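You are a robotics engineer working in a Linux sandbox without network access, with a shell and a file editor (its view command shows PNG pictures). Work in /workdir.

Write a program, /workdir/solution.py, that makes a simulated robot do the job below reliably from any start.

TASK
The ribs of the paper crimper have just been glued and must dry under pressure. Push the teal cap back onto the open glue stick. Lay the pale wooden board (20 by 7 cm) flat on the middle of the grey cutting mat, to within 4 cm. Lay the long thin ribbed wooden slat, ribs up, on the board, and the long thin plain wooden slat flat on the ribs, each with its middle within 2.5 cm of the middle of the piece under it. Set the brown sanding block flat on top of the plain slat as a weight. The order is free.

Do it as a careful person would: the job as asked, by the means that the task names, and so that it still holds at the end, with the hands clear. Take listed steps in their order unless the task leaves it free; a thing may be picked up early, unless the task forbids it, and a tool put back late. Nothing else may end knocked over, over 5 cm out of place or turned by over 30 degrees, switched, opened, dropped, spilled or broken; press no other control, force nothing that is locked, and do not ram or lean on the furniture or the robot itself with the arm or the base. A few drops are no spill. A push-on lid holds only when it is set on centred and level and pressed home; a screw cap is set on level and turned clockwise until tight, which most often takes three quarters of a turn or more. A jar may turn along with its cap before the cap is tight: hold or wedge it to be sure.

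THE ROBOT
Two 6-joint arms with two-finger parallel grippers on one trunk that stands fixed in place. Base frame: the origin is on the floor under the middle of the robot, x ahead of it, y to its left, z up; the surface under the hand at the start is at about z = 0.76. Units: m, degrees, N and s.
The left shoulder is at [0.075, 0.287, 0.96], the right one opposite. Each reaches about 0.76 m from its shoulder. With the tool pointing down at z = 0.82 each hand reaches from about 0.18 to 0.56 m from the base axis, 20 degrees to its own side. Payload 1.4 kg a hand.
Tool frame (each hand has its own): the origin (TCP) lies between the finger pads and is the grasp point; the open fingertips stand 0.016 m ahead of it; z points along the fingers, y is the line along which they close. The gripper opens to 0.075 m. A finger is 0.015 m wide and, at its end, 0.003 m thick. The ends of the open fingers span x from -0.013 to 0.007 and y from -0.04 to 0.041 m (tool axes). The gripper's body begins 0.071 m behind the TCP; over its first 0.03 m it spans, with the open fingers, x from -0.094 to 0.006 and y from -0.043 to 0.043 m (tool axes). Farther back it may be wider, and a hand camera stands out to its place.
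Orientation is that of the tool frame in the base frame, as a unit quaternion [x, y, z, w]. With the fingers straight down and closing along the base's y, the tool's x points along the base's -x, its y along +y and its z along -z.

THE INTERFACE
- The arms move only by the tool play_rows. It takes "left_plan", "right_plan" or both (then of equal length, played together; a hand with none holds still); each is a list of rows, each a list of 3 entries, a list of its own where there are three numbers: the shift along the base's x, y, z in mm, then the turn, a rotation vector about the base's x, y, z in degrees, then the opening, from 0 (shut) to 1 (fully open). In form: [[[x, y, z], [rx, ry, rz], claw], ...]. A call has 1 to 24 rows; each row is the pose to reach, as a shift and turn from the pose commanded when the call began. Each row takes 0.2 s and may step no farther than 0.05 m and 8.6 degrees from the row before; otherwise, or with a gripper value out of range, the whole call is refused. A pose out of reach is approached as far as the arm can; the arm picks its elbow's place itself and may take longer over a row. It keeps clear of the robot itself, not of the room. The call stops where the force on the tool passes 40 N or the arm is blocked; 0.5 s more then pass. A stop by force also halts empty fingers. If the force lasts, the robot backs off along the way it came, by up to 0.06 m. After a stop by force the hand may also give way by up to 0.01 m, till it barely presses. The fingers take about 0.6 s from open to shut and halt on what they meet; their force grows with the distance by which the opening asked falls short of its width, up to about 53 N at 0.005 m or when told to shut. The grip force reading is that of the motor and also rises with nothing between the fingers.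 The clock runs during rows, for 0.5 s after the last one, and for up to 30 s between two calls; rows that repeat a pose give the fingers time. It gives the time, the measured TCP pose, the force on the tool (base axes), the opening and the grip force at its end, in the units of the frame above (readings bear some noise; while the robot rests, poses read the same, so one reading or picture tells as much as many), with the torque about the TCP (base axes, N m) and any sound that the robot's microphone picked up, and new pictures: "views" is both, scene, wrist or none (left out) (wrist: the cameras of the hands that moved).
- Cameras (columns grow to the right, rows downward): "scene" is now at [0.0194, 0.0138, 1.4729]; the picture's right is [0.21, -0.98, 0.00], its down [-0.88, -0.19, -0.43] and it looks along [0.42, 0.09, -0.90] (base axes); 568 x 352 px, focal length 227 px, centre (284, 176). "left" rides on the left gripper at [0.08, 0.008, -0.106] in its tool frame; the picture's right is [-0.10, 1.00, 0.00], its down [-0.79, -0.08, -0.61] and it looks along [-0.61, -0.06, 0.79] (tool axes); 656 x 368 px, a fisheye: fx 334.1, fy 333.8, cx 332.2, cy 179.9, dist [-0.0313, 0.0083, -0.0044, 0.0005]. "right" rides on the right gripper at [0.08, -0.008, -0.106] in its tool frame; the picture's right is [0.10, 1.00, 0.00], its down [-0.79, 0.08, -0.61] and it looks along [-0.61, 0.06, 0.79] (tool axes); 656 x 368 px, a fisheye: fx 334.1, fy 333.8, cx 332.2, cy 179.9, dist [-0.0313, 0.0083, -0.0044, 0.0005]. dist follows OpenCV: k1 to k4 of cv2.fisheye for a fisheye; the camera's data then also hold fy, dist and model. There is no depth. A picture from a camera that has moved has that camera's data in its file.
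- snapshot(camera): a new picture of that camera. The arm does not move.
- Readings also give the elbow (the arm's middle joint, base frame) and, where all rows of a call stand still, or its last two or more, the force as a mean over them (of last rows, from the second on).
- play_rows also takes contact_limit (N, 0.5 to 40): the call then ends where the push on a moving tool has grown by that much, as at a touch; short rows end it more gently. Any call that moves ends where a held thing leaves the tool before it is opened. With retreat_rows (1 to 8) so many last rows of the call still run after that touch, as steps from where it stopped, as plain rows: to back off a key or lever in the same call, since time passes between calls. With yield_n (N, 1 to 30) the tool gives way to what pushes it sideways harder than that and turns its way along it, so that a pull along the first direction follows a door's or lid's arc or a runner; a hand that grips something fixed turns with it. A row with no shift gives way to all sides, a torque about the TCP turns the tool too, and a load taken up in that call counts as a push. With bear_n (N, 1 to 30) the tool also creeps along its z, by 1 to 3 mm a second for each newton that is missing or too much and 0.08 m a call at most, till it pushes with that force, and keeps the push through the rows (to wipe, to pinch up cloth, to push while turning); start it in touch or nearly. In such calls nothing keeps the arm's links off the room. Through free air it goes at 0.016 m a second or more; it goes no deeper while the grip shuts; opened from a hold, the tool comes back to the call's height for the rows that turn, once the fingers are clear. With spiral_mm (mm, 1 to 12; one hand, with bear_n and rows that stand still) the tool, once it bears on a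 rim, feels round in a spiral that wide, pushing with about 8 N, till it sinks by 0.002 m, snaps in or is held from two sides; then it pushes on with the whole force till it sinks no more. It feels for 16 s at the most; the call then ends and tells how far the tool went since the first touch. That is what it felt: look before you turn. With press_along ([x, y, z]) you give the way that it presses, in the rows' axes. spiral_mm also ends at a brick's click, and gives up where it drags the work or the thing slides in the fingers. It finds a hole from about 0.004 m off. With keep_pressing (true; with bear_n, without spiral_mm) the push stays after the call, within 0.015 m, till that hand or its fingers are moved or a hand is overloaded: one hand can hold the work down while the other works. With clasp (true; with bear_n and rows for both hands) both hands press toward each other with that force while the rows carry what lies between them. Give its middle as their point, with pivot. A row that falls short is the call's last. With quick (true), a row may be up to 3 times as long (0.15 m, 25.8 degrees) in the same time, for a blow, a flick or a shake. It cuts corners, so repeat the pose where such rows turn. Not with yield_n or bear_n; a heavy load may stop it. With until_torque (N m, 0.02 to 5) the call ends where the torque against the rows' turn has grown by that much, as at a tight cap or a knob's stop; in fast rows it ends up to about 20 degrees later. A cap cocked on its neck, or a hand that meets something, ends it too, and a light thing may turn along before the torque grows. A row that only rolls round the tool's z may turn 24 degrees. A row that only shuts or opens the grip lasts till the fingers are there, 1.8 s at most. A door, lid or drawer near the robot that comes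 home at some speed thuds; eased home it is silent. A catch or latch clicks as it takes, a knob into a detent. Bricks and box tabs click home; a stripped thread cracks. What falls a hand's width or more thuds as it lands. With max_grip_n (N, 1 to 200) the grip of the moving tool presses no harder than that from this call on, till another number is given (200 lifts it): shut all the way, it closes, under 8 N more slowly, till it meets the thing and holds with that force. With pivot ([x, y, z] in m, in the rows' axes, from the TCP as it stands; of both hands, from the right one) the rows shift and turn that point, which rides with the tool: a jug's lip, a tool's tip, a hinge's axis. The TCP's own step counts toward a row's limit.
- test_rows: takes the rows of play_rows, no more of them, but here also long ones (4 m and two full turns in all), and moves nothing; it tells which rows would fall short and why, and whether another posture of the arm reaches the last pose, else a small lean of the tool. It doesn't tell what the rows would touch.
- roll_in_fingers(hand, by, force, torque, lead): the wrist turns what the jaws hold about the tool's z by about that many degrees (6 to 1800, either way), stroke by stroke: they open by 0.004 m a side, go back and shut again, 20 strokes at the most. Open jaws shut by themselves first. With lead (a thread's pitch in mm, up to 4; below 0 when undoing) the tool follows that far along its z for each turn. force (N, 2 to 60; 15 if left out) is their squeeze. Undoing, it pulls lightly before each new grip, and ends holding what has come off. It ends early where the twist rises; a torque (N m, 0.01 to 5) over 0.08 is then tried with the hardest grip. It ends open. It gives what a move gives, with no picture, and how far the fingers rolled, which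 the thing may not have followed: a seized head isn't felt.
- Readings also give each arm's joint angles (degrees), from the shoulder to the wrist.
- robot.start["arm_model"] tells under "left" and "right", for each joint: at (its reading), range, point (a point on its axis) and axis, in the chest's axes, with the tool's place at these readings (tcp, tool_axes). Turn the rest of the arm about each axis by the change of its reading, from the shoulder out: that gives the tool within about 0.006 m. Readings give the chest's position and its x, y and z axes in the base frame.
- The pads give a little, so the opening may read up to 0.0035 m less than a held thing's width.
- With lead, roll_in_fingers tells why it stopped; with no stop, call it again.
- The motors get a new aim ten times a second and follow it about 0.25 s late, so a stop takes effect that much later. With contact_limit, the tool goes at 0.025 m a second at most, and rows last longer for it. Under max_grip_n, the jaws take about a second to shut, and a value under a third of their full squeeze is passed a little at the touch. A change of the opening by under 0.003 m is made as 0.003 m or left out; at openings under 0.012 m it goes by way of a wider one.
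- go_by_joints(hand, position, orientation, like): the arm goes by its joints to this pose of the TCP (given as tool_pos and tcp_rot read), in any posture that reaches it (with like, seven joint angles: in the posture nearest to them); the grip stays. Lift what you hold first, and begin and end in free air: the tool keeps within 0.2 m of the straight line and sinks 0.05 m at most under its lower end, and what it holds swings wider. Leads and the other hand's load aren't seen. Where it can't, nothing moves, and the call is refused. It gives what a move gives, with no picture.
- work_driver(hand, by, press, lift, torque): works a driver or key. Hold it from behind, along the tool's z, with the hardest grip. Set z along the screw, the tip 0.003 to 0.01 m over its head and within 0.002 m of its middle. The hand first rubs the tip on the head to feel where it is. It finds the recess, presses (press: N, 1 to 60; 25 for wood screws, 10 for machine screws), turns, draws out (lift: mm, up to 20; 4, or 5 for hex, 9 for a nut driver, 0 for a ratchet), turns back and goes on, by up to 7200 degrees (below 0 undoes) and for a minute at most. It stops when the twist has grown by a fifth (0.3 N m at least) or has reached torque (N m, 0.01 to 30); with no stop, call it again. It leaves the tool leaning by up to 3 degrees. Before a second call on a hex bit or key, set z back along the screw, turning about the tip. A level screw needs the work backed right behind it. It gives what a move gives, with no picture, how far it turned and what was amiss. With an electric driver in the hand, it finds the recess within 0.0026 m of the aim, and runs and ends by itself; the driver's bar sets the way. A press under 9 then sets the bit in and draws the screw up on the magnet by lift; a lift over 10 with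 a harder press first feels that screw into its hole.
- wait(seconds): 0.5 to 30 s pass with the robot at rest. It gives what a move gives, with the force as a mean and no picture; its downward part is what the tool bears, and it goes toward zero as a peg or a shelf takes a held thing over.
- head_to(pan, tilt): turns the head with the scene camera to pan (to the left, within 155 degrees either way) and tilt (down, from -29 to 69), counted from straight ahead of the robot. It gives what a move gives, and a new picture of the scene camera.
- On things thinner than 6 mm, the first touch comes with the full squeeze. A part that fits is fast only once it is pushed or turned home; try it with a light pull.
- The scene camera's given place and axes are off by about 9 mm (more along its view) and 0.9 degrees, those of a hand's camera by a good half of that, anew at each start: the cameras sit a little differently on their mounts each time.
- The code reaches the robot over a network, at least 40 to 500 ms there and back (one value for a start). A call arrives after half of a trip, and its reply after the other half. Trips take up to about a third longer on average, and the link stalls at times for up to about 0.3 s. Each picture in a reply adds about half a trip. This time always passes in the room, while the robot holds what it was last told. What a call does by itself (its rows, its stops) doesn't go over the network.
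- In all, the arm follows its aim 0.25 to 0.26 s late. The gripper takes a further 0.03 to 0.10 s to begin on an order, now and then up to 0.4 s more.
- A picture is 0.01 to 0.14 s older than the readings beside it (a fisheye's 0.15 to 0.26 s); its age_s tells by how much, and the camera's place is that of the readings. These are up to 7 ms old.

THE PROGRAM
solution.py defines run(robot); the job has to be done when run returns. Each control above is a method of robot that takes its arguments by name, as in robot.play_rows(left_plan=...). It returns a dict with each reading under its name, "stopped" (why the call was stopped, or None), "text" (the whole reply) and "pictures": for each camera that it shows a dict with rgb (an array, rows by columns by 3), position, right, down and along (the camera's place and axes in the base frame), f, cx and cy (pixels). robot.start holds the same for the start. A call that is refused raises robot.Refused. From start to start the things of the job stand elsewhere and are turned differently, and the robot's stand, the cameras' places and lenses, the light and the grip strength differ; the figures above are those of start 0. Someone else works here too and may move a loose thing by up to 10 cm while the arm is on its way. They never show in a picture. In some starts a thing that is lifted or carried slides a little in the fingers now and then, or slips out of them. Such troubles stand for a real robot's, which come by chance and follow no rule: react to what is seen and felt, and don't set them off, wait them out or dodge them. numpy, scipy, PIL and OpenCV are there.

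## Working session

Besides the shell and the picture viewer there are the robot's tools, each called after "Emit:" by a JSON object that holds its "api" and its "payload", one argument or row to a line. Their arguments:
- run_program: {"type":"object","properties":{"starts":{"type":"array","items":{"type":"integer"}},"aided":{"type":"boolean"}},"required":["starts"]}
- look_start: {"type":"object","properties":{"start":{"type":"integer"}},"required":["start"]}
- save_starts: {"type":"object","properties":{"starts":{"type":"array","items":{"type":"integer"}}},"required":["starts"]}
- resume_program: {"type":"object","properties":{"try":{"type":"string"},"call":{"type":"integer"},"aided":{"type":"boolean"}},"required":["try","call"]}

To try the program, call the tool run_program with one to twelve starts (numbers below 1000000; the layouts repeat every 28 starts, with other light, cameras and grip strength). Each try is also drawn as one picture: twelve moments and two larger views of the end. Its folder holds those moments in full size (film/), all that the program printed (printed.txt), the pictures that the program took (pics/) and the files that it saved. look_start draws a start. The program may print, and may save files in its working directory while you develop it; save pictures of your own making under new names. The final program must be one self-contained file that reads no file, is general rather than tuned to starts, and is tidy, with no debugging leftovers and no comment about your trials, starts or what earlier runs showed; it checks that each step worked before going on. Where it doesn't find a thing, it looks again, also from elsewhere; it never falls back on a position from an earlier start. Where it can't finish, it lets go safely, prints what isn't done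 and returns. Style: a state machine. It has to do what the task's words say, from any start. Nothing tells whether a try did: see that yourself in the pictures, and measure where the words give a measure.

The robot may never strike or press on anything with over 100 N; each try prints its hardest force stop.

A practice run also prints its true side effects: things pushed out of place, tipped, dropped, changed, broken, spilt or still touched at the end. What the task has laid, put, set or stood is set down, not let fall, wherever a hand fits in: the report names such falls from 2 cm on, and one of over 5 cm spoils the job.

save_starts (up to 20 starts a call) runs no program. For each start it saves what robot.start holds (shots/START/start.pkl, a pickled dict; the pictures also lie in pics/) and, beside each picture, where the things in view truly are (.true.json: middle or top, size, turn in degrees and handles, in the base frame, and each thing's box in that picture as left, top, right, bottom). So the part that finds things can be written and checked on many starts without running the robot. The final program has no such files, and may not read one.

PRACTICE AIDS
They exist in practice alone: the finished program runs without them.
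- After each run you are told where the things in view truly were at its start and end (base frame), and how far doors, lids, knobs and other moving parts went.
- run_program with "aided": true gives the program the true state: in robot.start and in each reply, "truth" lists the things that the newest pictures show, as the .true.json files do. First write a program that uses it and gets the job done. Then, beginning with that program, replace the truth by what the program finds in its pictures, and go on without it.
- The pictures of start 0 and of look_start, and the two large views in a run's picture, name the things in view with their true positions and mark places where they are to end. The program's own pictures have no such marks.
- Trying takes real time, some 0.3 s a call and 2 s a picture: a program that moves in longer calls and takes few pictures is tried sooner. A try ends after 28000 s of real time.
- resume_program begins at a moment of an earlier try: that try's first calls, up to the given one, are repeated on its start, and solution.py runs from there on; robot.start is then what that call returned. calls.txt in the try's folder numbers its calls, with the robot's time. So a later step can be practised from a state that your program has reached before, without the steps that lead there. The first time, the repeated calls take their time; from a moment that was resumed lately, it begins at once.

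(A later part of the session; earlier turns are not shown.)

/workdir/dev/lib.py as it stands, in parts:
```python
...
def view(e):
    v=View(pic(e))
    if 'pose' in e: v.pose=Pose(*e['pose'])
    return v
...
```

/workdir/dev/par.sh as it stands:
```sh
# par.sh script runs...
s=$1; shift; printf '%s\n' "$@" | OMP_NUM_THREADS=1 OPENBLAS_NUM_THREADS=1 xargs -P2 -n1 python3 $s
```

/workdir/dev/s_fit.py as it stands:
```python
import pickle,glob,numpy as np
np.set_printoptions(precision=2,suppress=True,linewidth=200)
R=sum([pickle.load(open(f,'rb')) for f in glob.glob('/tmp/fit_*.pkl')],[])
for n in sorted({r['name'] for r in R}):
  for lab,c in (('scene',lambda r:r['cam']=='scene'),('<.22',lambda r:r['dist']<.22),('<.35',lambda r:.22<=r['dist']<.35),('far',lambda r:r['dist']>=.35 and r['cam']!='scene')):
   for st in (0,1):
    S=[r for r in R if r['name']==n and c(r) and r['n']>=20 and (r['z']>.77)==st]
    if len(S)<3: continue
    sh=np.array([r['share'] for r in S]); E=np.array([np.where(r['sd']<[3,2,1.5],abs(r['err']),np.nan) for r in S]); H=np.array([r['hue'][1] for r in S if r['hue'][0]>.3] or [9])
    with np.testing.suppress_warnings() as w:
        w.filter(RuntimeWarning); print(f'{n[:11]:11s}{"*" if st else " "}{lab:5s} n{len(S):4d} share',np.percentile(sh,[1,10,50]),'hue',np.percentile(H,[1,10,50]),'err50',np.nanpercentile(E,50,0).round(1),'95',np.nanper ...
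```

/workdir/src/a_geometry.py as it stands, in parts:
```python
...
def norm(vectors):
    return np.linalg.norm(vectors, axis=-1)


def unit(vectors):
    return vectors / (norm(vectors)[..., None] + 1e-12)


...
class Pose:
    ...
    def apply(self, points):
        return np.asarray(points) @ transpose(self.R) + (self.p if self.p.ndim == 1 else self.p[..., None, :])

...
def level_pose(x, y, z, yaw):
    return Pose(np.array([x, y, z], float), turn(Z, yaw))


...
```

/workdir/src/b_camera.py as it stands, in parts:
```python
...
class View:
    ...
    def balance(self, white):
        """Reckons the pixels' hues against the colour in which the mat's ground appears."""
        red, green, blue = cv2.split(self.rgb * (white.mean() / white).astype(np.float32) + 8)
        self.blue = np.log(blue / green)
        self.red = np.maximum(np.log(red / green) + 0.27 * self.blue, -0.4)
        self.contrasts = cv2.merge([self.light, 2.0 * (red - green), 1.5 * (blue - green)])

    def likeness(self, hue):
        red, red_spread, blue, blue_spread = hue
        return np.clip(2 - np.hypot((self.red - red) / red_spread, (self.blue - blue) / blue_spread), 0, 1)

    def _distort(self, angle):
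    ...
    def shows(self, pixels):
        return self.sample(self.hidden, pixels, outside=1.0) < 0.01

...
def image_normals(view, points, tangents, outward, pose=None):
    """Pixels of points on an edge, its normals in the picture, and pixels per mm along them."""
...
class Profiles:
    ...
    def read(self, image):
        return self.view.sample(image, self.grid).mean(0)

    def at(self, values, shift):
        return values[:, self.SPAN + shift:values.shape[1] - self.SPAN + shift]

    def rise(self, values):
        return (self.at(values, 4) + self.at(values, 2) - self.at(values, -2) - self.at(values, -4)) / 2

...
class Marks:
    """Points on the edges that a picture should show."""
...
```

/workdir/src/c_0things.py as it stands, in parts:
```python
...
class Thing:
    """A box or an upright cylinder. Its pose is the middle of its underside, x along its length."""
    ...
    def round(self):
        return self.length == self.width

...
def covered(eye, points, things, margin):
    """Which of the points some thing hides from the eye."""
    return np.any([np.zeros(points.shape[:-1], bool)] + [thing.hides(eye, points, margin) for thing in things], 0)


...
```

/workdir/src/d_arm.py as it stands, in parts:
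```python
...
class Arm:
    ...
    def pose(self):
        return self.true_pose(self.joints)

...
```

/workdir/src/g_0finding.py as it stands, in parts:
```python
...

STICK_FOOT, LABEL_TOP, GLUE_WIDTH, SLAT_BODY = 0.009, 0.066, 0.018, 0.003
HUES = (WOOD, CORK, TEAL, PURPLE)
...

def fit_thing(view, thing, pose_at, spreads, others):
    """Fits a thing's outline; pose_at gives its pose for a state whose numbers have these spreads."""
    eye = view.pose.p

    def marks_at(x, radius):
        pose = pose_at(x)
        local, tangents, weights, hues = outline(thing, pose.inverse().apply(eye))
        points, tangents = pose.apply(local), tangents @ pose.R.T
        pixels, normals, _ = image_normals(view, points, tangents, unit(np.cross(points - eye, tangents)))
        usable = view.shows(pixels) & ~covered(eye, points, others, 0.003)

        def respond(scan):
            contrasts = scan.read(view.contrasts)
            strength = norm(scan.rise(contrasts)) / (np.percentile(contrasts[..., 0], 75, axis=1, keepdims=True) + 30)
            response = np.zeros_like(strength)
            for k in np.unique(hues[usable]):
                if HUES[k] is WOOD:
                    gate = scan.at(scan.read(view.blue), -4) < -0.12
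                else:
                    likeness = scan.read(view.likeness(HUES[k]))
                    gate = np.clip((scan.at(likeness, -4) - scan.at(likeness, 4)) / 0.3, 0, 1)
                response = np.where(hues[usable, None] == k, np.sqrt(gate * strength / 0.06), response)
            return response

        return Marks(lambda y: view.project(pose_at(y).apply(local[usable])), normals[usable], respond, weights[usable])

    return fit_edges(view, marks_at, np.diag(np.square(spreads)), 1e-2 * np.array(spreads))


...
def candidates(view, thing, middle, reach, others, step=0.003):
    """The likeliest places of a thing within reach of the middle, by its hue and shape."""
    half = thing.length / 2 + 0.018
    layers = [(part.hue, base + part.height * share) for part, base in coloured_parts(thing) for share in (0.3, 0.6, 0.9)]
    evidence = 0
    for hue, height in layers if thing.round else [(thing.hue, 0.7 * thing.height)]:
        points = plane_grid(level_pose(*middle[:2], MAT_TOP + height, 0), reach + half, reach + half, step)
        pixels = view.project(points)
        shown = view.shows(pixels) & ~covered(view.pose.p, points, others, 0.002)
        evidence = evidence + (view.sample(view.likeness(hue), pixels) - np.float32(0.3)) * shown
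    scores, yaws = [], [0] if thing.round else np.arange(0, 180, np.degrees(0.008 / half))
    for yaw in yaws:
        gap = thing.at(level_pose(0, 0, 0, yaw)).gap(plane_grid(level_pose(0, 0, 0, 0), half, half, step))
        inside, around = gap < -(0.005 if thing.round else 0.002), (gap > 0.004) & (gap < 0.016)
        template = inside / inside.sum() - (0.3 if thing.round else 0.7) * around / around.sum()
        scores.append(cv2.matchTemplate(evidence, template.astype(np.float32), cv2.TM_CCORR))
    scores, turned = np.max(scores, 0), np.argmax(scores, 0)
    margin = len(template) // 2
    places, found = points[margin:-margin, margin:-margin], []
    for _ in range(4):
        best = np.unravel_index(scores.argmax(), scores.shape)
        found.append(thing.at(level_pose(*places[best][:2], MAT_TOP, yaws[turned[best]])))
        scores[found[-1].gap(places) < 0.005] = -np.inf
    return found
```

View /tmp/m.png

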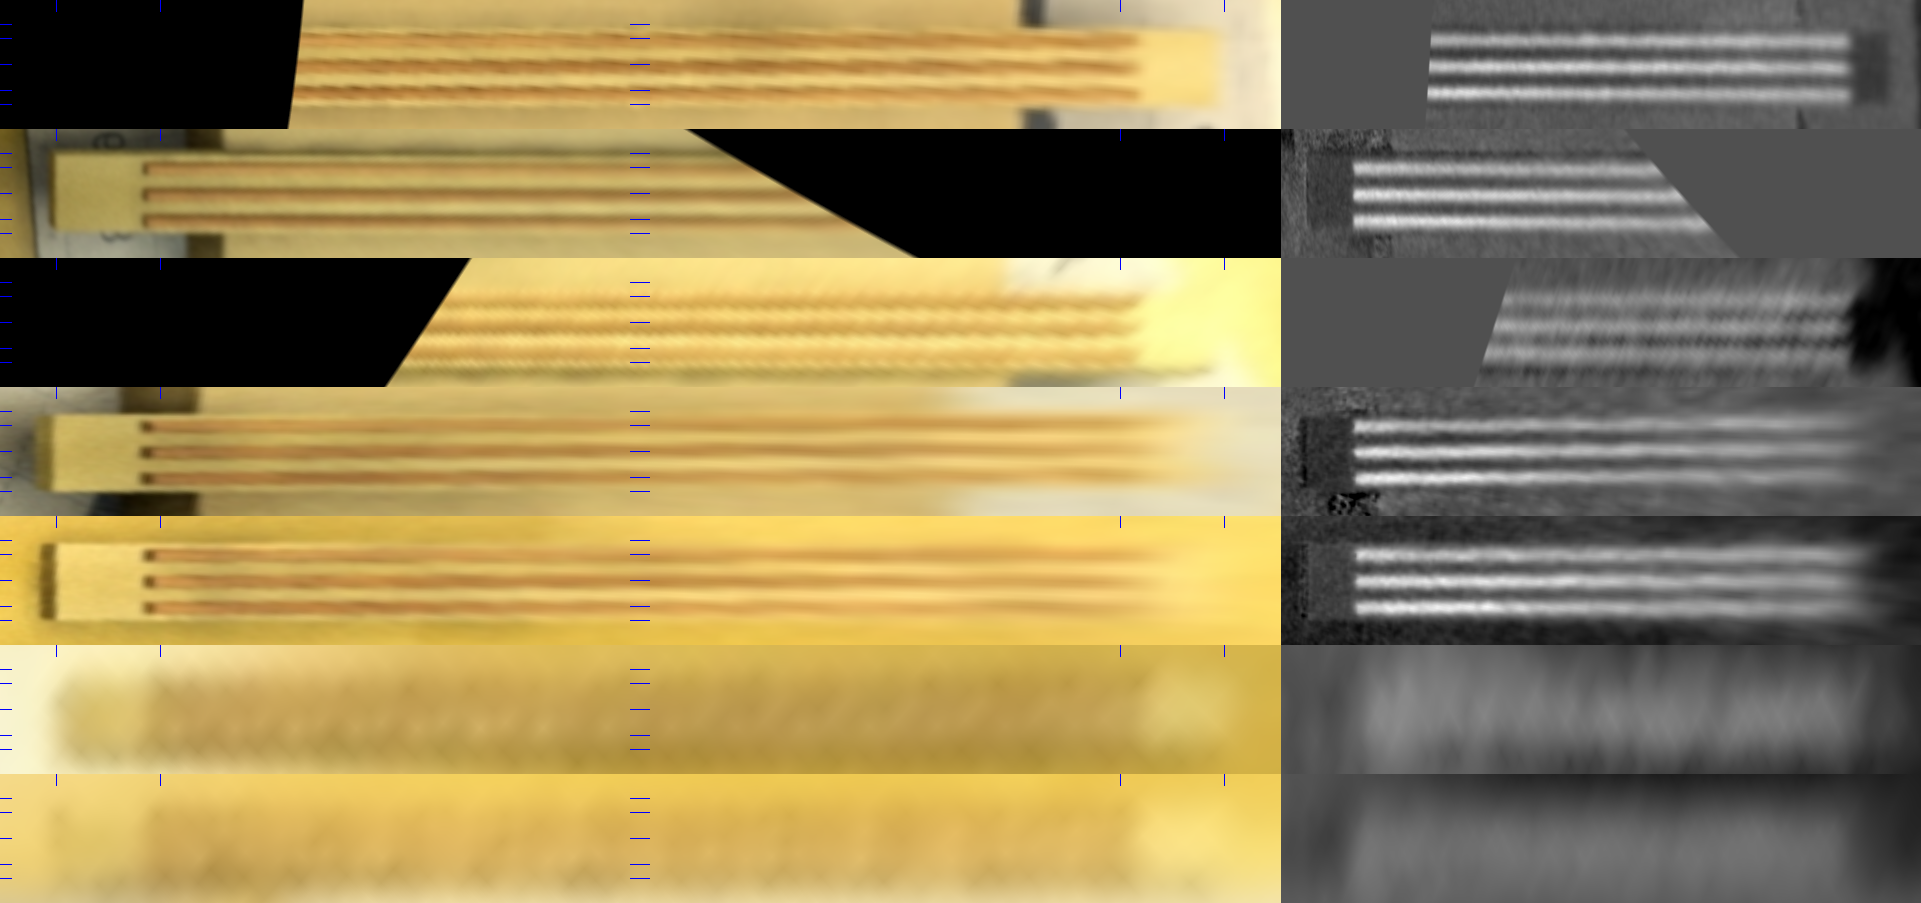

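```bash
cd /workdir && python3 - <<'E'
s=open('src/g_0finding.py').read()
a=s.index('STICK_FOOT, LABEL_TOP'); b=s.index('def fit_thing')
s=s[:a]+'''STICK_FOOT, RIB_PITCH = 0.0155, 0.0065
HUES = (WOOD, RIBS, CORK, TEAL, PURPLE)
ROUNDING = {CORK: 0.004, TEAL: 0.0006, PURPLE: 0.001}
LABEL = Thing("label", 0.025, 0.025, SEAT - STICK_FOOT, TEAL, pose=level_pose(0, 0, STICK_FOOT, 0))
GLUE = Thing("glue", 0.0176, 0.0176, TIP - NECK, PURPLE, pose=level_pose(0, 0, NECK, 0))
RIB = Thing("rib", 0.248, 0.0028, 0.001, RIBS)


def coloured_parts(thing):
    """The parts of a thing that have one hue, in its own frame."""
    if thing.hue is RIBS:
        return [RIB.at(level_pose(0, k * RIB_PITCH, 0.003, 0)) for k in (-1, 0, 1)]
    if thing.hue is PURPLE:
        return [LABEL, GLUE]
    if thing.name == STICK.name:
        return [replace(LABEL, height=thing.height - STICK_FOOT)]
    return [thing.at(level_pose(0, 0, 0, 0))]


def outline(thing, eye):
    """Marks on the edges that show from the eye, in the thing's frame: points, tangents, weights, hues."""
    marks = []
    for part in coloured_parts(thing):
        rounding = ROUNDING.get(part.hue, 0.0)
        corners = part.pose.apply(part.corners * [*(1 - rounding / part.half), 0] + rounding * Z)
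        sides, up = np.roll(corners, -1, 0) - corners, (part.height - 2 * rounding) * Z
        facing = (np.cross(sides, Z) * (eye - corners)).sum(1) > 0
        edges = []
        for corner, side, faces, faced in zip(corners, sides, facing, np.roll(facing, 1)):
            between_ribs = part.hue is RIBS and side[0] != 0 and abs(corner[1]) < RIB_PITCH
            if faces and part.height > 0.004:
                edges.append((corner, side, 0.45 if part.hue is WOOD else 1))
            if part.hue in (WOOD, RIBS) or not (faces or part is LABEL):
                edges.append((corner + up, side, 0.45 if between_ribs else 1))
            if faces != faced and part.height > 0.015:
                edges.append((corner + up * faces, -up if faces else up, 1))
        for start, edge, weight in edges:
            count = max(1, round(norm(edge) / (0.008 if norm(edge) > 0.15 else 0.004)))
            points = start + edge * (np.arange(count)[:, None] + 0.5) / count
            points += rounding * unit(np.cross(points - eye, edge))
            marks += [(point, unit(edge), weight, HUES.index(part.hue)) for point in points]
    return tuple(np.array(column) for column in zip(*marks))


def edge_response(view, scan, hue):
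    """How well each place on the scan lines fits an edge with this hue on its inner side."""
    if hue is RIBS:
        return np.sqrt(np.maximum(-scan.rise(scan.read(view.red)), 0) / 0.018)
    if hue is WOOD:
        gate = scan.at(scan.read(view.blue), -4) < -0.12
    else:
        likeness = scan.read(view.likeness(hue))
        gate = np.clip((scan.at(likeness, -4) - scan.at(likeness, 4)) / 0.3, 0, 1)
    contrasts = scan.read(view.contrasts)
    level = np.percentile(contrasts[..., 0], 75, axis=1, keepdims=True) + 30
    return np.sqrt(gate * norm(scan.rise(contrasts)) / level / 0.06)


'''+s[b:]
a=s.index('        pixels, normals, _ = image_normals'); b=s.index('        return Marks(')
s=s[:a]+'''        pixels, normals, scale = image_normals(view, points, tangents, unit(np.cross(points - eye, tangents)))
        usable = view.shows(pixels) & ~covered(eye, points, others, 0.003) & ((weights > 0.5) | (scale > 0.8))

        def respond(scan):
            return sum((hues[usable, None] == k) * edge_response(view, scan, HUES[k]) for k in np.unique(hues[usable]))

'''+s[b:]
s=s.replace('''    layers = [(part.hue, base + part.height * share) for part, base in coloured_parts(thing) for share in (0.3, 0.6, 0.9)]''','''    layers = [(part.hue, part.bottom + part.height * share) for part in coloured_parts(thing) for share in (0.3, 0.6, 0.9)]''')
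open('src/g_0finding.py','w').write(s)
s=open('src/b_camera.py').read()
s=s.replace('''        red, red_spread, blue, blue_spread = hue
        return np.clip(2 - np.hypot((self.red - red) / red_spread, (self.blue - blue) / blue_spread), 0, 1)
''','''        if hue not in self.likenesses:
            red, red_spread, blue, blue_spread = hue
            self.likenesses[hue] = np.clip(2 - np.hypot((self.red - red) / red_spread, (self.blue - blue) / blue_spread), 0, 1)
        return self.likenesses[hue]
''').replace('''1.5 * (blue - green)])
''','''1.5 * (blue - green)])
        self.likenesses = {}
''')
open('src/b_camera.py','w').write(s)
E
cat > dev/mkviews.py <<'E'
import sys; A=sys.argv[1:]; __name__='x'
exec(open('/workdir/dev/t_fit.py').read())
E
rm dev/mkviews.py; rm /tmp/fit_*; time sh dev/par.sh dev/t_fit.py 012_start0 012_start3 012_start25 012_start14 013_start6 013_start15 013_start20 013_start19 && python3 dev/s_fit.py | grep -v -E "^(board|cap|plain)"
```

```text
glue stick  scene n   7 share [0.93 0.94 1.  ] hue [1. 1. 1.] err50 [0.3 0.7 nan] 95 [1.1 1.9 nan]
glue stick  <.22  n  60 share [0.6  0.78 0.94] hue [0.55 0.85 1.  ] err50 [0.4 0.7 nan] 95 [1.3 1.6 nan]
glue stick  <.35  n  81 share [0.77 0.91 0.97] hue [0.66 1.   1.  ] err50 [0.8 0.4 nan] 95 [2.1 1.4 nan]
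glue stick  far   n  16 share [0.97 0.97 1.  ] hue [0.74 0.92 1.  ] err50 [0.4 0.3 nan] 95 [1.2 1.5 nan]
glue stickO scene n   8 share [0.85 0.85 0.9 ] hue [0.46 0.48 0.58] err50 [1.2 1.5 nan] 95 [2.  2.5 nan]
glue stickO <.22  n  15 share [0.83 0.89 0.93] hue [0.3  0.42 0.66] err50 [0.7 1.  nan] 95 [1.9 1.5 nan]
glue stickO <.35  n  36 share [0.84 0.87 0.94] hue [0.34 0.53 0.76] err50 [0.5 0.4 nan] 95 [1.1 1.2 nan]
glue stickO far   n  19 share [0.84 0.9  0.93] hue [0.49 0.54 0.78] err50 [0.4 0.4 nan] 95 [0.9 1.3 nan]
ribbed slat scene n   8 share [0.62 0.64 0.79] hue [0.64 0.69 0.83] err50 [1.6 0.8 0.5] 95 [3.2 1.7 1. ]
ribbed slat <.22  n   7 share [1. 1. 1.] hue [0.49 0.5  0.82] err50 [0.7 0.6 0.1] 95 [1.6 1.  0.3]
ribbed slat*<.22  n   9 share [0.19 0.19 1.  ] hue [0.55 0.59 0.69] err50 [0.9 0.6 0.1] 95 [ 1.  22.8  0.5]
ribbed slat <.35  n  28 share [0.54 0.55 0.92] hue [0.56 0.72 0.88] err50 [0.9 0.9 0.1] 95 [1.6 1.7 0.7]
ribbed slat*<.35  n  25 share [0.6  0.88 0.99] hue [0.62 0.73 0.87] err50 [0.7 0.6 0.2] 95 [1.1 1.5 0.5]
ribbed slat far   n  79 share [0.52 0.6  0.93] hue [0.49 0.68 0.81] err50 [0.5 1.2 0.5] 95 [1.3 3.  1.4]
ribbed slat*far   n   4 share [0.69 0.71 0.76] hue [0.94 0.94 0.96] err50 [1.1 0.7 0.5] 95 [1.8 0.7 0.5]
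sanding blo scene n   8 share [0.85 0.92 1.  ] hue [0.84 0.88 0.93] err50 [0.4 0.5 0.1] 95 [0.8 1.1 0.3]
sanding blo*scene n   7 share [0.63 0.67 0.91] hue [0.89 0.9  0.91] err50 [0.4 0.5 0.6] 95 [1.1 1.1 1. ]
sanding blo <.22  n  42 share [0.68 0.88 0.97] hue [0.74 0.76 0.86] err50 [0.7 0.7 0.3] 95 [2.1 1.1 0.5]
sanding blo*<.22  n   7 share [0.75 0.76 0.96] hue [0.93 0.94 0.99] err50 [0.6 0.4 0.2] 95 [1.4 0.9 0.4]
sanding blo <.35  n 121 share [0.85 0.97 1.  ] hue [0.56 0.72 0.84] err50 [0.4 0.6 0.2] 95 [1.3 1.6 0.5]
sanding blo*<.35  n   7 share [0.94 0.94 0.97] hue [0.83 0.86 0.92] err50 [0.1 0.5 0.2] 95 [0.7 1.  0.5]
sanding blo far   n 106 share [0.76 0.96 1.  ] hue [0.45 0.72 0.86] err50 [0.4 0.6 0.2] 95 [1.3 1.9 0.6]
real	0m57.297s
user	1m47.049s
sys	0m5.334s
```

```bash
cd /workdir && ls -la . src dev && wc -l src/*.py && cat src/a_geometry.py src/b_camera.py
```

```text
.:
total 64
drwxr-xr-x 10 agent agent 4096 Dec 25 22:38 .
drwxr-xr-x 22 root  root  4096 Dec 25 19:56 ..
drwxr-xr-x  2 agent agent 4096 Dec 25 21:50 __pycache__
drwxr-xr-x  2 agent agent 4096 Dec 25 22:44 dev
-rw-r--r--  1 agent agent 2779 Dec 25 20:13 ik.py
-rw-r--r--  1 agent agent 1585 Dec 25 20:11 kin.py
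-rw-r--r--  1 agent agent  179 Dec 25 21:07 mk_truth.sh
-rw-r--r--  1 agent agent  587 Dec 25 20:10 mont.py
drwxr-xr-x  4 agent agent 4096 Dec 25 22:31 old
drwxr-xr-x  2 agent agent 4096 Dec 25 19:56 pics
drwxr-xr-x 34 agent agent 4096 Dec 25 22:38 runs
drwxr-xr-x 30 agent agent 4096 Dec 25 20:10 shots
-rw-r--r--  1 agent agent  455 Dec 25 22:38 solution.py
drwxr-xr-x  2 agent agent 4096 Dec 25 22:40 src
drwxr-xr-x  3 agent agent 4096 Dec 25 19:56 start0
-rw-r--r--  1 agent agent  872 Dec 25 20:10 summ.py

dev:
total 3440
drwxr-xr-x  2 agent agent    4096 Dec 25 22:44 .
drwxr-xr-x 10 agent agent    4096 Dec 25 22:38 ..
-rw-r--r--  1 agent agent     821 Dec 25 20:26 an1.py
-rw-r--r--  1 agent agent    1714 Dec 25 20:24 an2.py
-rw-r--r--  1 agent agent    1785 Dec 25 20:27 an3.py
-rw-r--r--  1 agent agent    1016 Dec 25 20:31 an4.py
-rw-r--r--  1 agent agent     699 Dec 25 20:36 an5.py
-rw-r--r--  1 agent agent    1535 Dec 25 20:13 base0.py
-rw-r--r--  1 agent agent    4154 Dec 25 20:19 base1.py
-rw-r--r--  1 agent agent 3366875 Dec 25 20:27 d1.pkl
-rw-r--r--  1 agent agent    1601 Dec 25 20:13 e1.py
-rw-r--r--  1 agent agent    1897 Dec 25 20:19 e2.py
-rw-r--r--  1 agent agent    2196 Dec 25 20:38 e3.py
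-rw-r--r--  1 agent agent    1463 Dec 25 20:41 e4.py
-rw-r--r--  1 agent agent    2035 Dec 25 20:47 e5.py
-rw-r--r--  1 agent agent     551 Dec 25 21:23 e6.py
-rw-r--r--  1 agent agent     866 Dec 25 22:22 e7.py
-rw-r--r--  1 agent agent    4775 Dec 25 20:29 fing0.py
-rw-r--r--  1 agent agent    1522 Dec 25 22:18 lib.py
-rw-r--r--  1 agent agent     124 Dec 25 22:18 par.sh
-rw-r--r--  1 agent agent     313 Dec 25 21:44 plan_all.sh
-rw-r--r--  1 agent agent    6539 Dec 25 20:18 pnp0.py
-rw-r--r--  1 agent agent    4134 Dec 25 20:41 rig0.py
-rw-r--r--  1 agent agent     985 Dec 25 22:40 s_fit.py
-rw-r--r--  1 agent agent     858 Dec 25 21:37 show.py
-rw-r--r--  1 agent agent    1844 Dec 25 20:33 t_cal.py
-rw-r--r--  1 agent agent    2178 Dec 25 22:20 t_col.py
-rw-r--r--  1 agent agent    1747 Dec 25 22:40 t_fit.py
-rw-r--r--  1 agent agent    2622 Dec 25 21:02 t_plan.py
-rw-r--r--  1 agent agent    1091 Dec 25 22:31 t_reg.py
-rw-r--r--  1 agent agent    1131 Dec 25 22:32 t_reg2.py
-rw-r--r--  1 agent agent    2005 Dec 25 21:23 tracer.py
-rw-r--r--  1 agent agent    3556 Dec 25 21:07 truth_sight.py
-rw-r--r--  1 agent agent     976 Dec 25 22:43 v_fit.py
-rw-r--r--  1 agent agent    1901 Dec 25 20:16 vis0.py

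src:
total 96
drwxr-xr-x  2 agent agent  4096 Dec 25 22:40 .
drwxr-xr-x 10 agent agent  4096 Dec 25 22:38 ..
-rw-r--r--  1 agent agent  3870 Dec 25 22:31 a_geometry.py
-rw-r--r--  1 agent agent  9675 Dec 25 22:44 b_camera.py
-rw-r--r--  1 agent agent  4082 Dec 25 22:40 c_0things.py
-rw-r--r--  1 agent agent  5126 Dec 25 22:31 c_mat.py
-rw-r--r--  1 agent agent  9309 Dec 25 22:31 d_arm.py
-rw-r--r--  1 agent agent 17778 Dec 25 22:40 e_planning.py
-rw-r--r--  1 agent agent  4345 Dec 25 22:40 f_motion.py
-rw-r--r--  1 agent agent  6535 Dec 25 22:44 g_0finding.py
-rw-r--r--  1 agent agent 12168 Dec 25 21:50 h_job.py
  136 src/a_geometry.py
  198 src/b_camera.py
  106 src/c_0things.py
   98 src/c_mat.py
  178 src/d_arm.py
  351 src/e_planning.py
   92 src/f_motion.py
  123 src/g_0finding.py
  295 src/h_job.py
 1577 total
import itertools
from dataclasses import dataclass, replace
from enum import Enum, auto
from functools import cached_property

import cv2
import numpy as np
from scipy.ndimage import maximum_filter1d, uniform_filter1d
from scipy.spatial.transform import Rotation

X, Y, Z = np.eye(3)

# ---------------------------------------------------------------- geometry
# Metres and degrees. Rotations and poses may be stacked along leading axes.


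def turn(axis, degrees):
    """Rotation matrix about a unit axis."""
    x, y, z = axis
    cross = np.array([[0, -z, y], [z, 0, -x], [-y, x, 0]])
    angle = np.radians(degrees)[..., None, None]
    return np.eye(3) + np.sin(angle) * cross + (1 - np.cos(angle)) * (cross @ cross)


def from_rotvec(degrees):
    return Rotation.from_rotvec(np.radians(degrees)).as_matrix()


def to_rotvec(matrix):
    return np.degrees(Rotation.from_matrix(matrix).as_rotvec())


def transpose(matrix):
    return np.swapaxes(matrix, -1, -2)


def rotate(matrix, vector):
    return (matrix @ np.asarray(vector)[..., None])[..., 0]


def norm(vectors):
    return np.linalg.norm(vectors, axis=-1)


def unit(vectors):
    return vectors / (norm(vectors)[..., None] + 1e-12)


def heading(degrees):
    """Level unit vector."""
    return turn(Z, degrees)[..., 0]


def bearing(vector):
    return np.degrees(np.arctan2(vector[..., 1], vector[..., 0]))


def wrap(degrees, period=360):
    return (degrees + period / 2) % period - period / 2


def combinations(*values):
    """Every combination of the values, as rows."""
    return np.array(list(itertools.product(*values)), float)


def tool_axes(yaw, tilt, lean=0.0):
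    """Fingers down, tipped by `tilt` toward the heading `yaw`, closing across that heading."""
    return turn(Z, yaw) @ turn(X, lean) @ turn(Y, -tilt) @ np.diag([-1.0, 1.0, -1.0])


def tool_angles(axes):
    """Yaw, tilt and lean of a tool."""
    yaw, lean, pitch = Rotation.from_matrix(axes @ np.diag([-1.0, 1.0, -1.0])).as_euler("ZXY", degrees=True)
    return np.array([yaw, -pitch, lean])


@dataclass(frozen=True, eq=False)
class Pose:
    p: np.ndarray
    R: np.ndarray

    def __matmul__(self, other):
        return Pose(self.p + rotate(self.R, other.p), self.R @ other.R)

    def __getitem__(self, index):
        shape = np.broadcast_shapes(self.p.shape[:-1], self.R.shape[:-2])
        return Pose(np.broadcast_to(self.p, shape + (3,))[index], np.broadcast_to(self.R, shape + (3, 3))[index])

    def then(self, pose):
        """These stacked poses and one more."""
        return Pose(np.r_[self.p, [pose.p]], np.r_[self.R, [pose.R]])

    def inverse(self):
        return Pose(-rotate(transpose(self.R), self.p), transpose(self.R))

    def apply(self, points):
        return np.asarray(points) @ transpose(self.R) + (self.p if self.p.ndim == 1 else self.p[..., None, :])

    def shifted(self, shift):
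        return Pose(self.p + shift, self.R)

    def turned(self, axis, degrees):
        """Turned about one of its own axes."""
        return Pose(self.p, self.R @ turn(axis, degrees))

    def nudged(self, step):
        """Moved by a shift and a rotation vector in the parent's axes."""
        return Pose(self.p + step[..., :3], from_rotvec(step[..., 3:6]) @ self.R)

    def minus(self, other):
        return np.concatenate([self.p - other.p, to_rotvec(self.R @ transpose(other.R))], -1)

    @property
    def yaw(self):
        return bearing(self.R[..., 0])


def level_pose(x, y, z, yaw):
    return Pose(np.array([x, y, z], float), turn(Z, yaw))


def apart(a, b):
    """Level distance between two poses."""
    return norm((a.p - b.p)[..., :2])


def jacobian(function, x, steps):
    value = function(x)
    columns = [(function(x + e) - value) / h for e, h in zip(np.diag(steps), steps)]
    return value, np.stack(columns, -1)


POSE_STEPS = np.array([1e-5] * 3 + [1e-3] * 3)


# ---------------------------------------------------------------- pictures

class View:
    """One picture with its lens and its camera's pose."""

    def __init__(self, picture):
        axes = np.array([picture["right"], picture["down"], picture["along"]]).T
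        self.pose = Pose(np.array(picture["position"], float), Rotation.from_matrix(axes).as_matrix())
        self.focal = np.array([picture["f"], picture.get("fy", picture["f"])], float)
        self.centre = np.array([picture["cx"], picture["cy"]], float) - 0.5
        self.fisheye = picture.get("dist")
        self.rgb = cv2.GaussianBlur(np.asarray(picture["rgb"], np.float32), (0, 0), 0.6)
        red, green, blue = cv2.split(self.rgb)
        self.light = (red + green + blue) / 3
        self.yellow = (red + green - 2 * blue) / (red + green + 20)
        self.hidden = np.zeros(self.light.shape, np.float32)

    def balance(self, white):
        """Reckons the pixels' hues against the colour in which the mat's ground appears."""
        red, green, blue = cv2.split(self.rgb * (white.mean() / white).astype(np.float32) + 8)
        self.blue = np.log(blue / green)
        self.red = np.maximum(np.log(red / green) + 0.27 * self.blue, -0.4)
        self.contrasts = cv2.merge([self.light, 2.0 * (red - green), 1.5 * (blue - green)])
        self.likenesses = {}

    def likeness(self, hue):
        if hue not in self.likenesses:
            red, red_spread, blue, blue_spread = hue
            self.likenesses[hue] = np.clip(2 - np.hypot((self.red - red) / red_spread, (self.blue - blue) / blue_spread), 0, 1)
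        return self.likenesses[hue]

    def _distort(self, angle):
        k, square = self.fisheye, angle * angle
        return 1 + square * (k[0] + square * (k[1] + square * (k[2] + square * k[3])))

    def project(self, points, pose=None):
        pose = pose or self.pose
        local = (np.asarray(points) - pose.p) @ pose.R
        if self.fisheye is None:
            return local[..., :2] / np.maximum(local[..., 2:], 1e-3) * self.focal + self.centre
        radius = np.hypot(local[..., 0], local[..., 1]) + 1e-12
        angle = np.minimum(np.arctan2(radius, local[..., 2]), 1.6)
        return local[..., :2] * (angle * self._distort(angle) / radius)[..., None] * self.focal + self.centre

    def rays(self, pixels):
        flat = (np.asarray(pixels, float) - self.centre) / self.focal
        if self.fisheye is None:
            return unit(np.concatenate([flat, np.ones_like(flat[..., :1])], -1)) @ self.pose.R.T
        radius = np.linalg.norm(flat, axis=-1, keepdims=True) + 1e-12
        angle = radius
        for _ in range(5):
            angle = radius / self._distort(angle)
        return np.concatenate([flat * np.sin(angle) / radius, np.cos(angle)], -1) @ self.pose.R.T

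    def at_height(self, pixels, z):
        """Where the pixels' rays meet a level plane."""
        rays = self.rays(pixels)
        return self.pose.p + rays * ((z - self.pose.p[2]) / np.minimum(rays[..., 2:], -1e-3))

    def sample(self, image, pixels, outside=0.0):
        shape = pixels.shape[:-1]
        count = int(np.prod(shape))
        grid = np.zeros((max(1, -(-count // 1024)) * 1024, 2), np.float32)
        grid[:count] = pixels.reshape(-1, 2)
        values = cv2.remap(image, grid.reshape(-1, 1024, 2), None, cv2.INTER_LINEAR,
                           borderMode=cv2.BORDER_CONSTANT, borderValue=(outside,) * 4)
        return values.reshape((-1,) + image.shape[2:])[:count].reshape(shape + image.shape[2:])

    def shows(self, pixels):
        return self.sample(self.hidden, pixels, outside=1.0) < 0.01

    def hide(self, outline, margin):
        """Marks the convex hull of these pixels as covered."""
        hull = cv2.convexHull(np.clip(outline, -3000, 3000).round().astype(np.int32))
        cv2.fillConvexPoly(self.hidden, hull, 1.0)
        cv2.polylines(self.hidden, [hull], True, 1.0, 2 * margin)


def plane_grid(frame, half_x, half_y, step):
    """Points of a frame's xy plane; columns run along its x, rows along its y."""
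    xs, ys = (step * np.arange(-round(half / step), round(half / step) + 1) for half in (half_x, half_y))
    x, y = np.meshgrid(xs, ys)
    return frame.apply(np.stack([x, y, np.zeros_like(x)], -1))


def image_normals(view, points, tangents, outward, pose=None):
    """Pixels of points on an edge, its normals in the picture, and pixels per mm along them."""
    pixels = view.project(points, pose)
    along = unit(view.project(points + 1e-3 * tangents, pose) - pixels)
    normals = np.stack([-along[:, 1], along[:, 0]], 1)
    scale = ((view.project(points + 1e-3 * outward, pose) - pixels) * normals).sum(1)
    return pixels, normals * np.where(scale < 0, -1, 1)[:, None], abs(scale)


class Profiles:
    """Short scan lines across expected edges."""

    STEP = 0.5
    SPAN = 4

    def __init__(self, view, pixels, normals, radius):
        self.view = view
        offsets = np.arange(-radius - self.SPAN * self.STEP, radius + (self.SPAN + 0.5) * self.STEP, self.STEP)
        self.offsets = offsets[self.SPAN:-self.SPAN]
        line = pixels[:, None] + offsets[:, None] * normals[:, None]
        sideways = np.stack([-normals[:, 1], normals[:, 0]], 1)[:, None]
        self.grid = np.stack([line + k * sideways for k in (-1.5, 0, 1.5)])
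        shown = view.shows(line)
        self.shown = self.at(shown, -4) & self.at(shown, 0) & self.at(shown, 4)

    def read(self, image):
        return self.view.sample(image, self.grid).mean(0)

    def at(self, values, shift):
        return values[:, self.SPAN + shift:values.shape[1] - self.SPAN + shift]

    def rise(self, values):
        return (self.at(values, 4) + self.at(values, 2) - self.at(values, -2) - self.at(values, -4)) / 2

    def dip(self, values):
        return np.minimum(self.at(values, 4), self.at(values, -4)) - self.at(values, 0)

    def peaks(self, response):
        """Whether each line has a peak, and how far along it that lies."""
        response = np.where(self.shown, response, 0)
        best = np.clip(response.argmax(1), 1, response.shape[1] - 2)
        before, top, after = (response[np.arange(len(best)), best + k] for k in (-1, 0, 1))
        found = (top > 1) & (top >= np.maximum(before, after)) & (np.minimum(before, after) > 0)
        fine = np.clip((before - after) / (2 * np.minimum(before - 2 * top + after, -1e-6)), -0.5, 0.5)
        return found, self.offsets[best] + self.STEP * fine


@dataclass
class Marks:
    """Points on the edges that a picture should show."""

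    pixels: callable      # from the state that is fitted
    normals: np.ndarray
    respond: callable     # from Profiles; 1 is the least response that counts
    weights: np.ndarray   # marks of less than half weight need not be found


@dataclass
class Fit:
    x: np.ndarray
    information: np.ndarray
    agreeing: int = 0
    expected: int = 0

    @property
    def share(self):
        return self.agreeing / max(self.expected, 1)


def best_step(scan, response, slope, prior, radius):
    """The step of the state that puts most marks on edges, by a random search that narrows."""
    gain = np.where(scan.shown, np.clip(response - 0.5, 0, 1.5), 0.4)
    random, steps, width = np.random.default_rng(0), np.zeros((1, len(prior))), radius / 2
    while width > 0.7:
        size = 1 + 2 * round(width * 0.4 / scan.STEP)
        soft = uniform_filter1d(maximum_filter1d(gain, size, axis=1), size, axis=1)
        spread = np.linalg.cholesky(np.linalg.inv(prior / 2 + slope.T @ slope / len(slope) / width ** 2))
        tried = steps[:, None] + random.normal(size=(len(steps), 2000 // len(steps), len(prior))) @ spread.T
        steps = np.r_[steps, tried.reshape(-1, len(prior))]
        columns = np.rint((steps @ slope.T - scan.offsets[0]) / scan.STEP).astype(int)
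        scores = np.where((columns >= 0) & (columns < soft.shape[1]), soft[np.arange(len(slope)), columns % soft.shape[1]], 0.2)
        scores = scores.sum(1) - len(slope) * 0.004 * ((steps @ prior) * steps).sum(1)
        steps, width = steps[np.argsort(-scores)[:16]], width / 1.7
    return steps[0]


def fit_edges(view, marks_at, covariance, steps, start=None, noise=1.5):
    """Finds the state, likely within `covariance` of zero, at which the marks lie on the picture's edges."""
    prior = np.linalg.inv(covariance)
    x = np.zeros(len(prior)) if start is None else start
    for radius in (None, 4, 3, 2):
        marks = marks_at(x, radius)
        if len(marks.weights) < 6:
            return Fit(x, np.zeros_like(prior))
        pixels, slope = jacobian(marks.pixels, x, steps)
        slope = (slope * marks.normals[..., None]).sum(1)
        if radius is None:
            reach = np.clip(3.5 * np.sqrt(((slope @ covariance) * slope).sum(1)).mean(), 5, 40).round()
            scan = Profiles(view, pixels, marks.normals, 1.3 * reach // 1)
            x = x + best_step(scan, marks.respond(scan), slope, prior, reach)
            continue
        scan = Profiles(view, pixels, marks.normals, radius)
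        found, offsets = scan.peaks(marks.respond(scan))
        miss = -offsets
        for cut in np.maximum(radius * np.array([1.0, 0.7, 0.5]), 1.3):
            weight = found * marks.weights * np.clip(1 - (miss / cut) ** 2, 0, 1) ** 2 / noise ** 2
            information = slope.T @ (slope * weight[:, None])
            step = -np.linalg.solve(information + prior, slope.T @ (weight * miss) + prior @ x)
            x, miss = x + step, miss + slope @ step
    counted = (marks.weights >= 0.5) & scan.shown[:, len(scan.offsets) // 2]
    return Fit(x, information, int((counted & found & (abs(miss) < 1.5)).sum()), int(counted.sum()))
```

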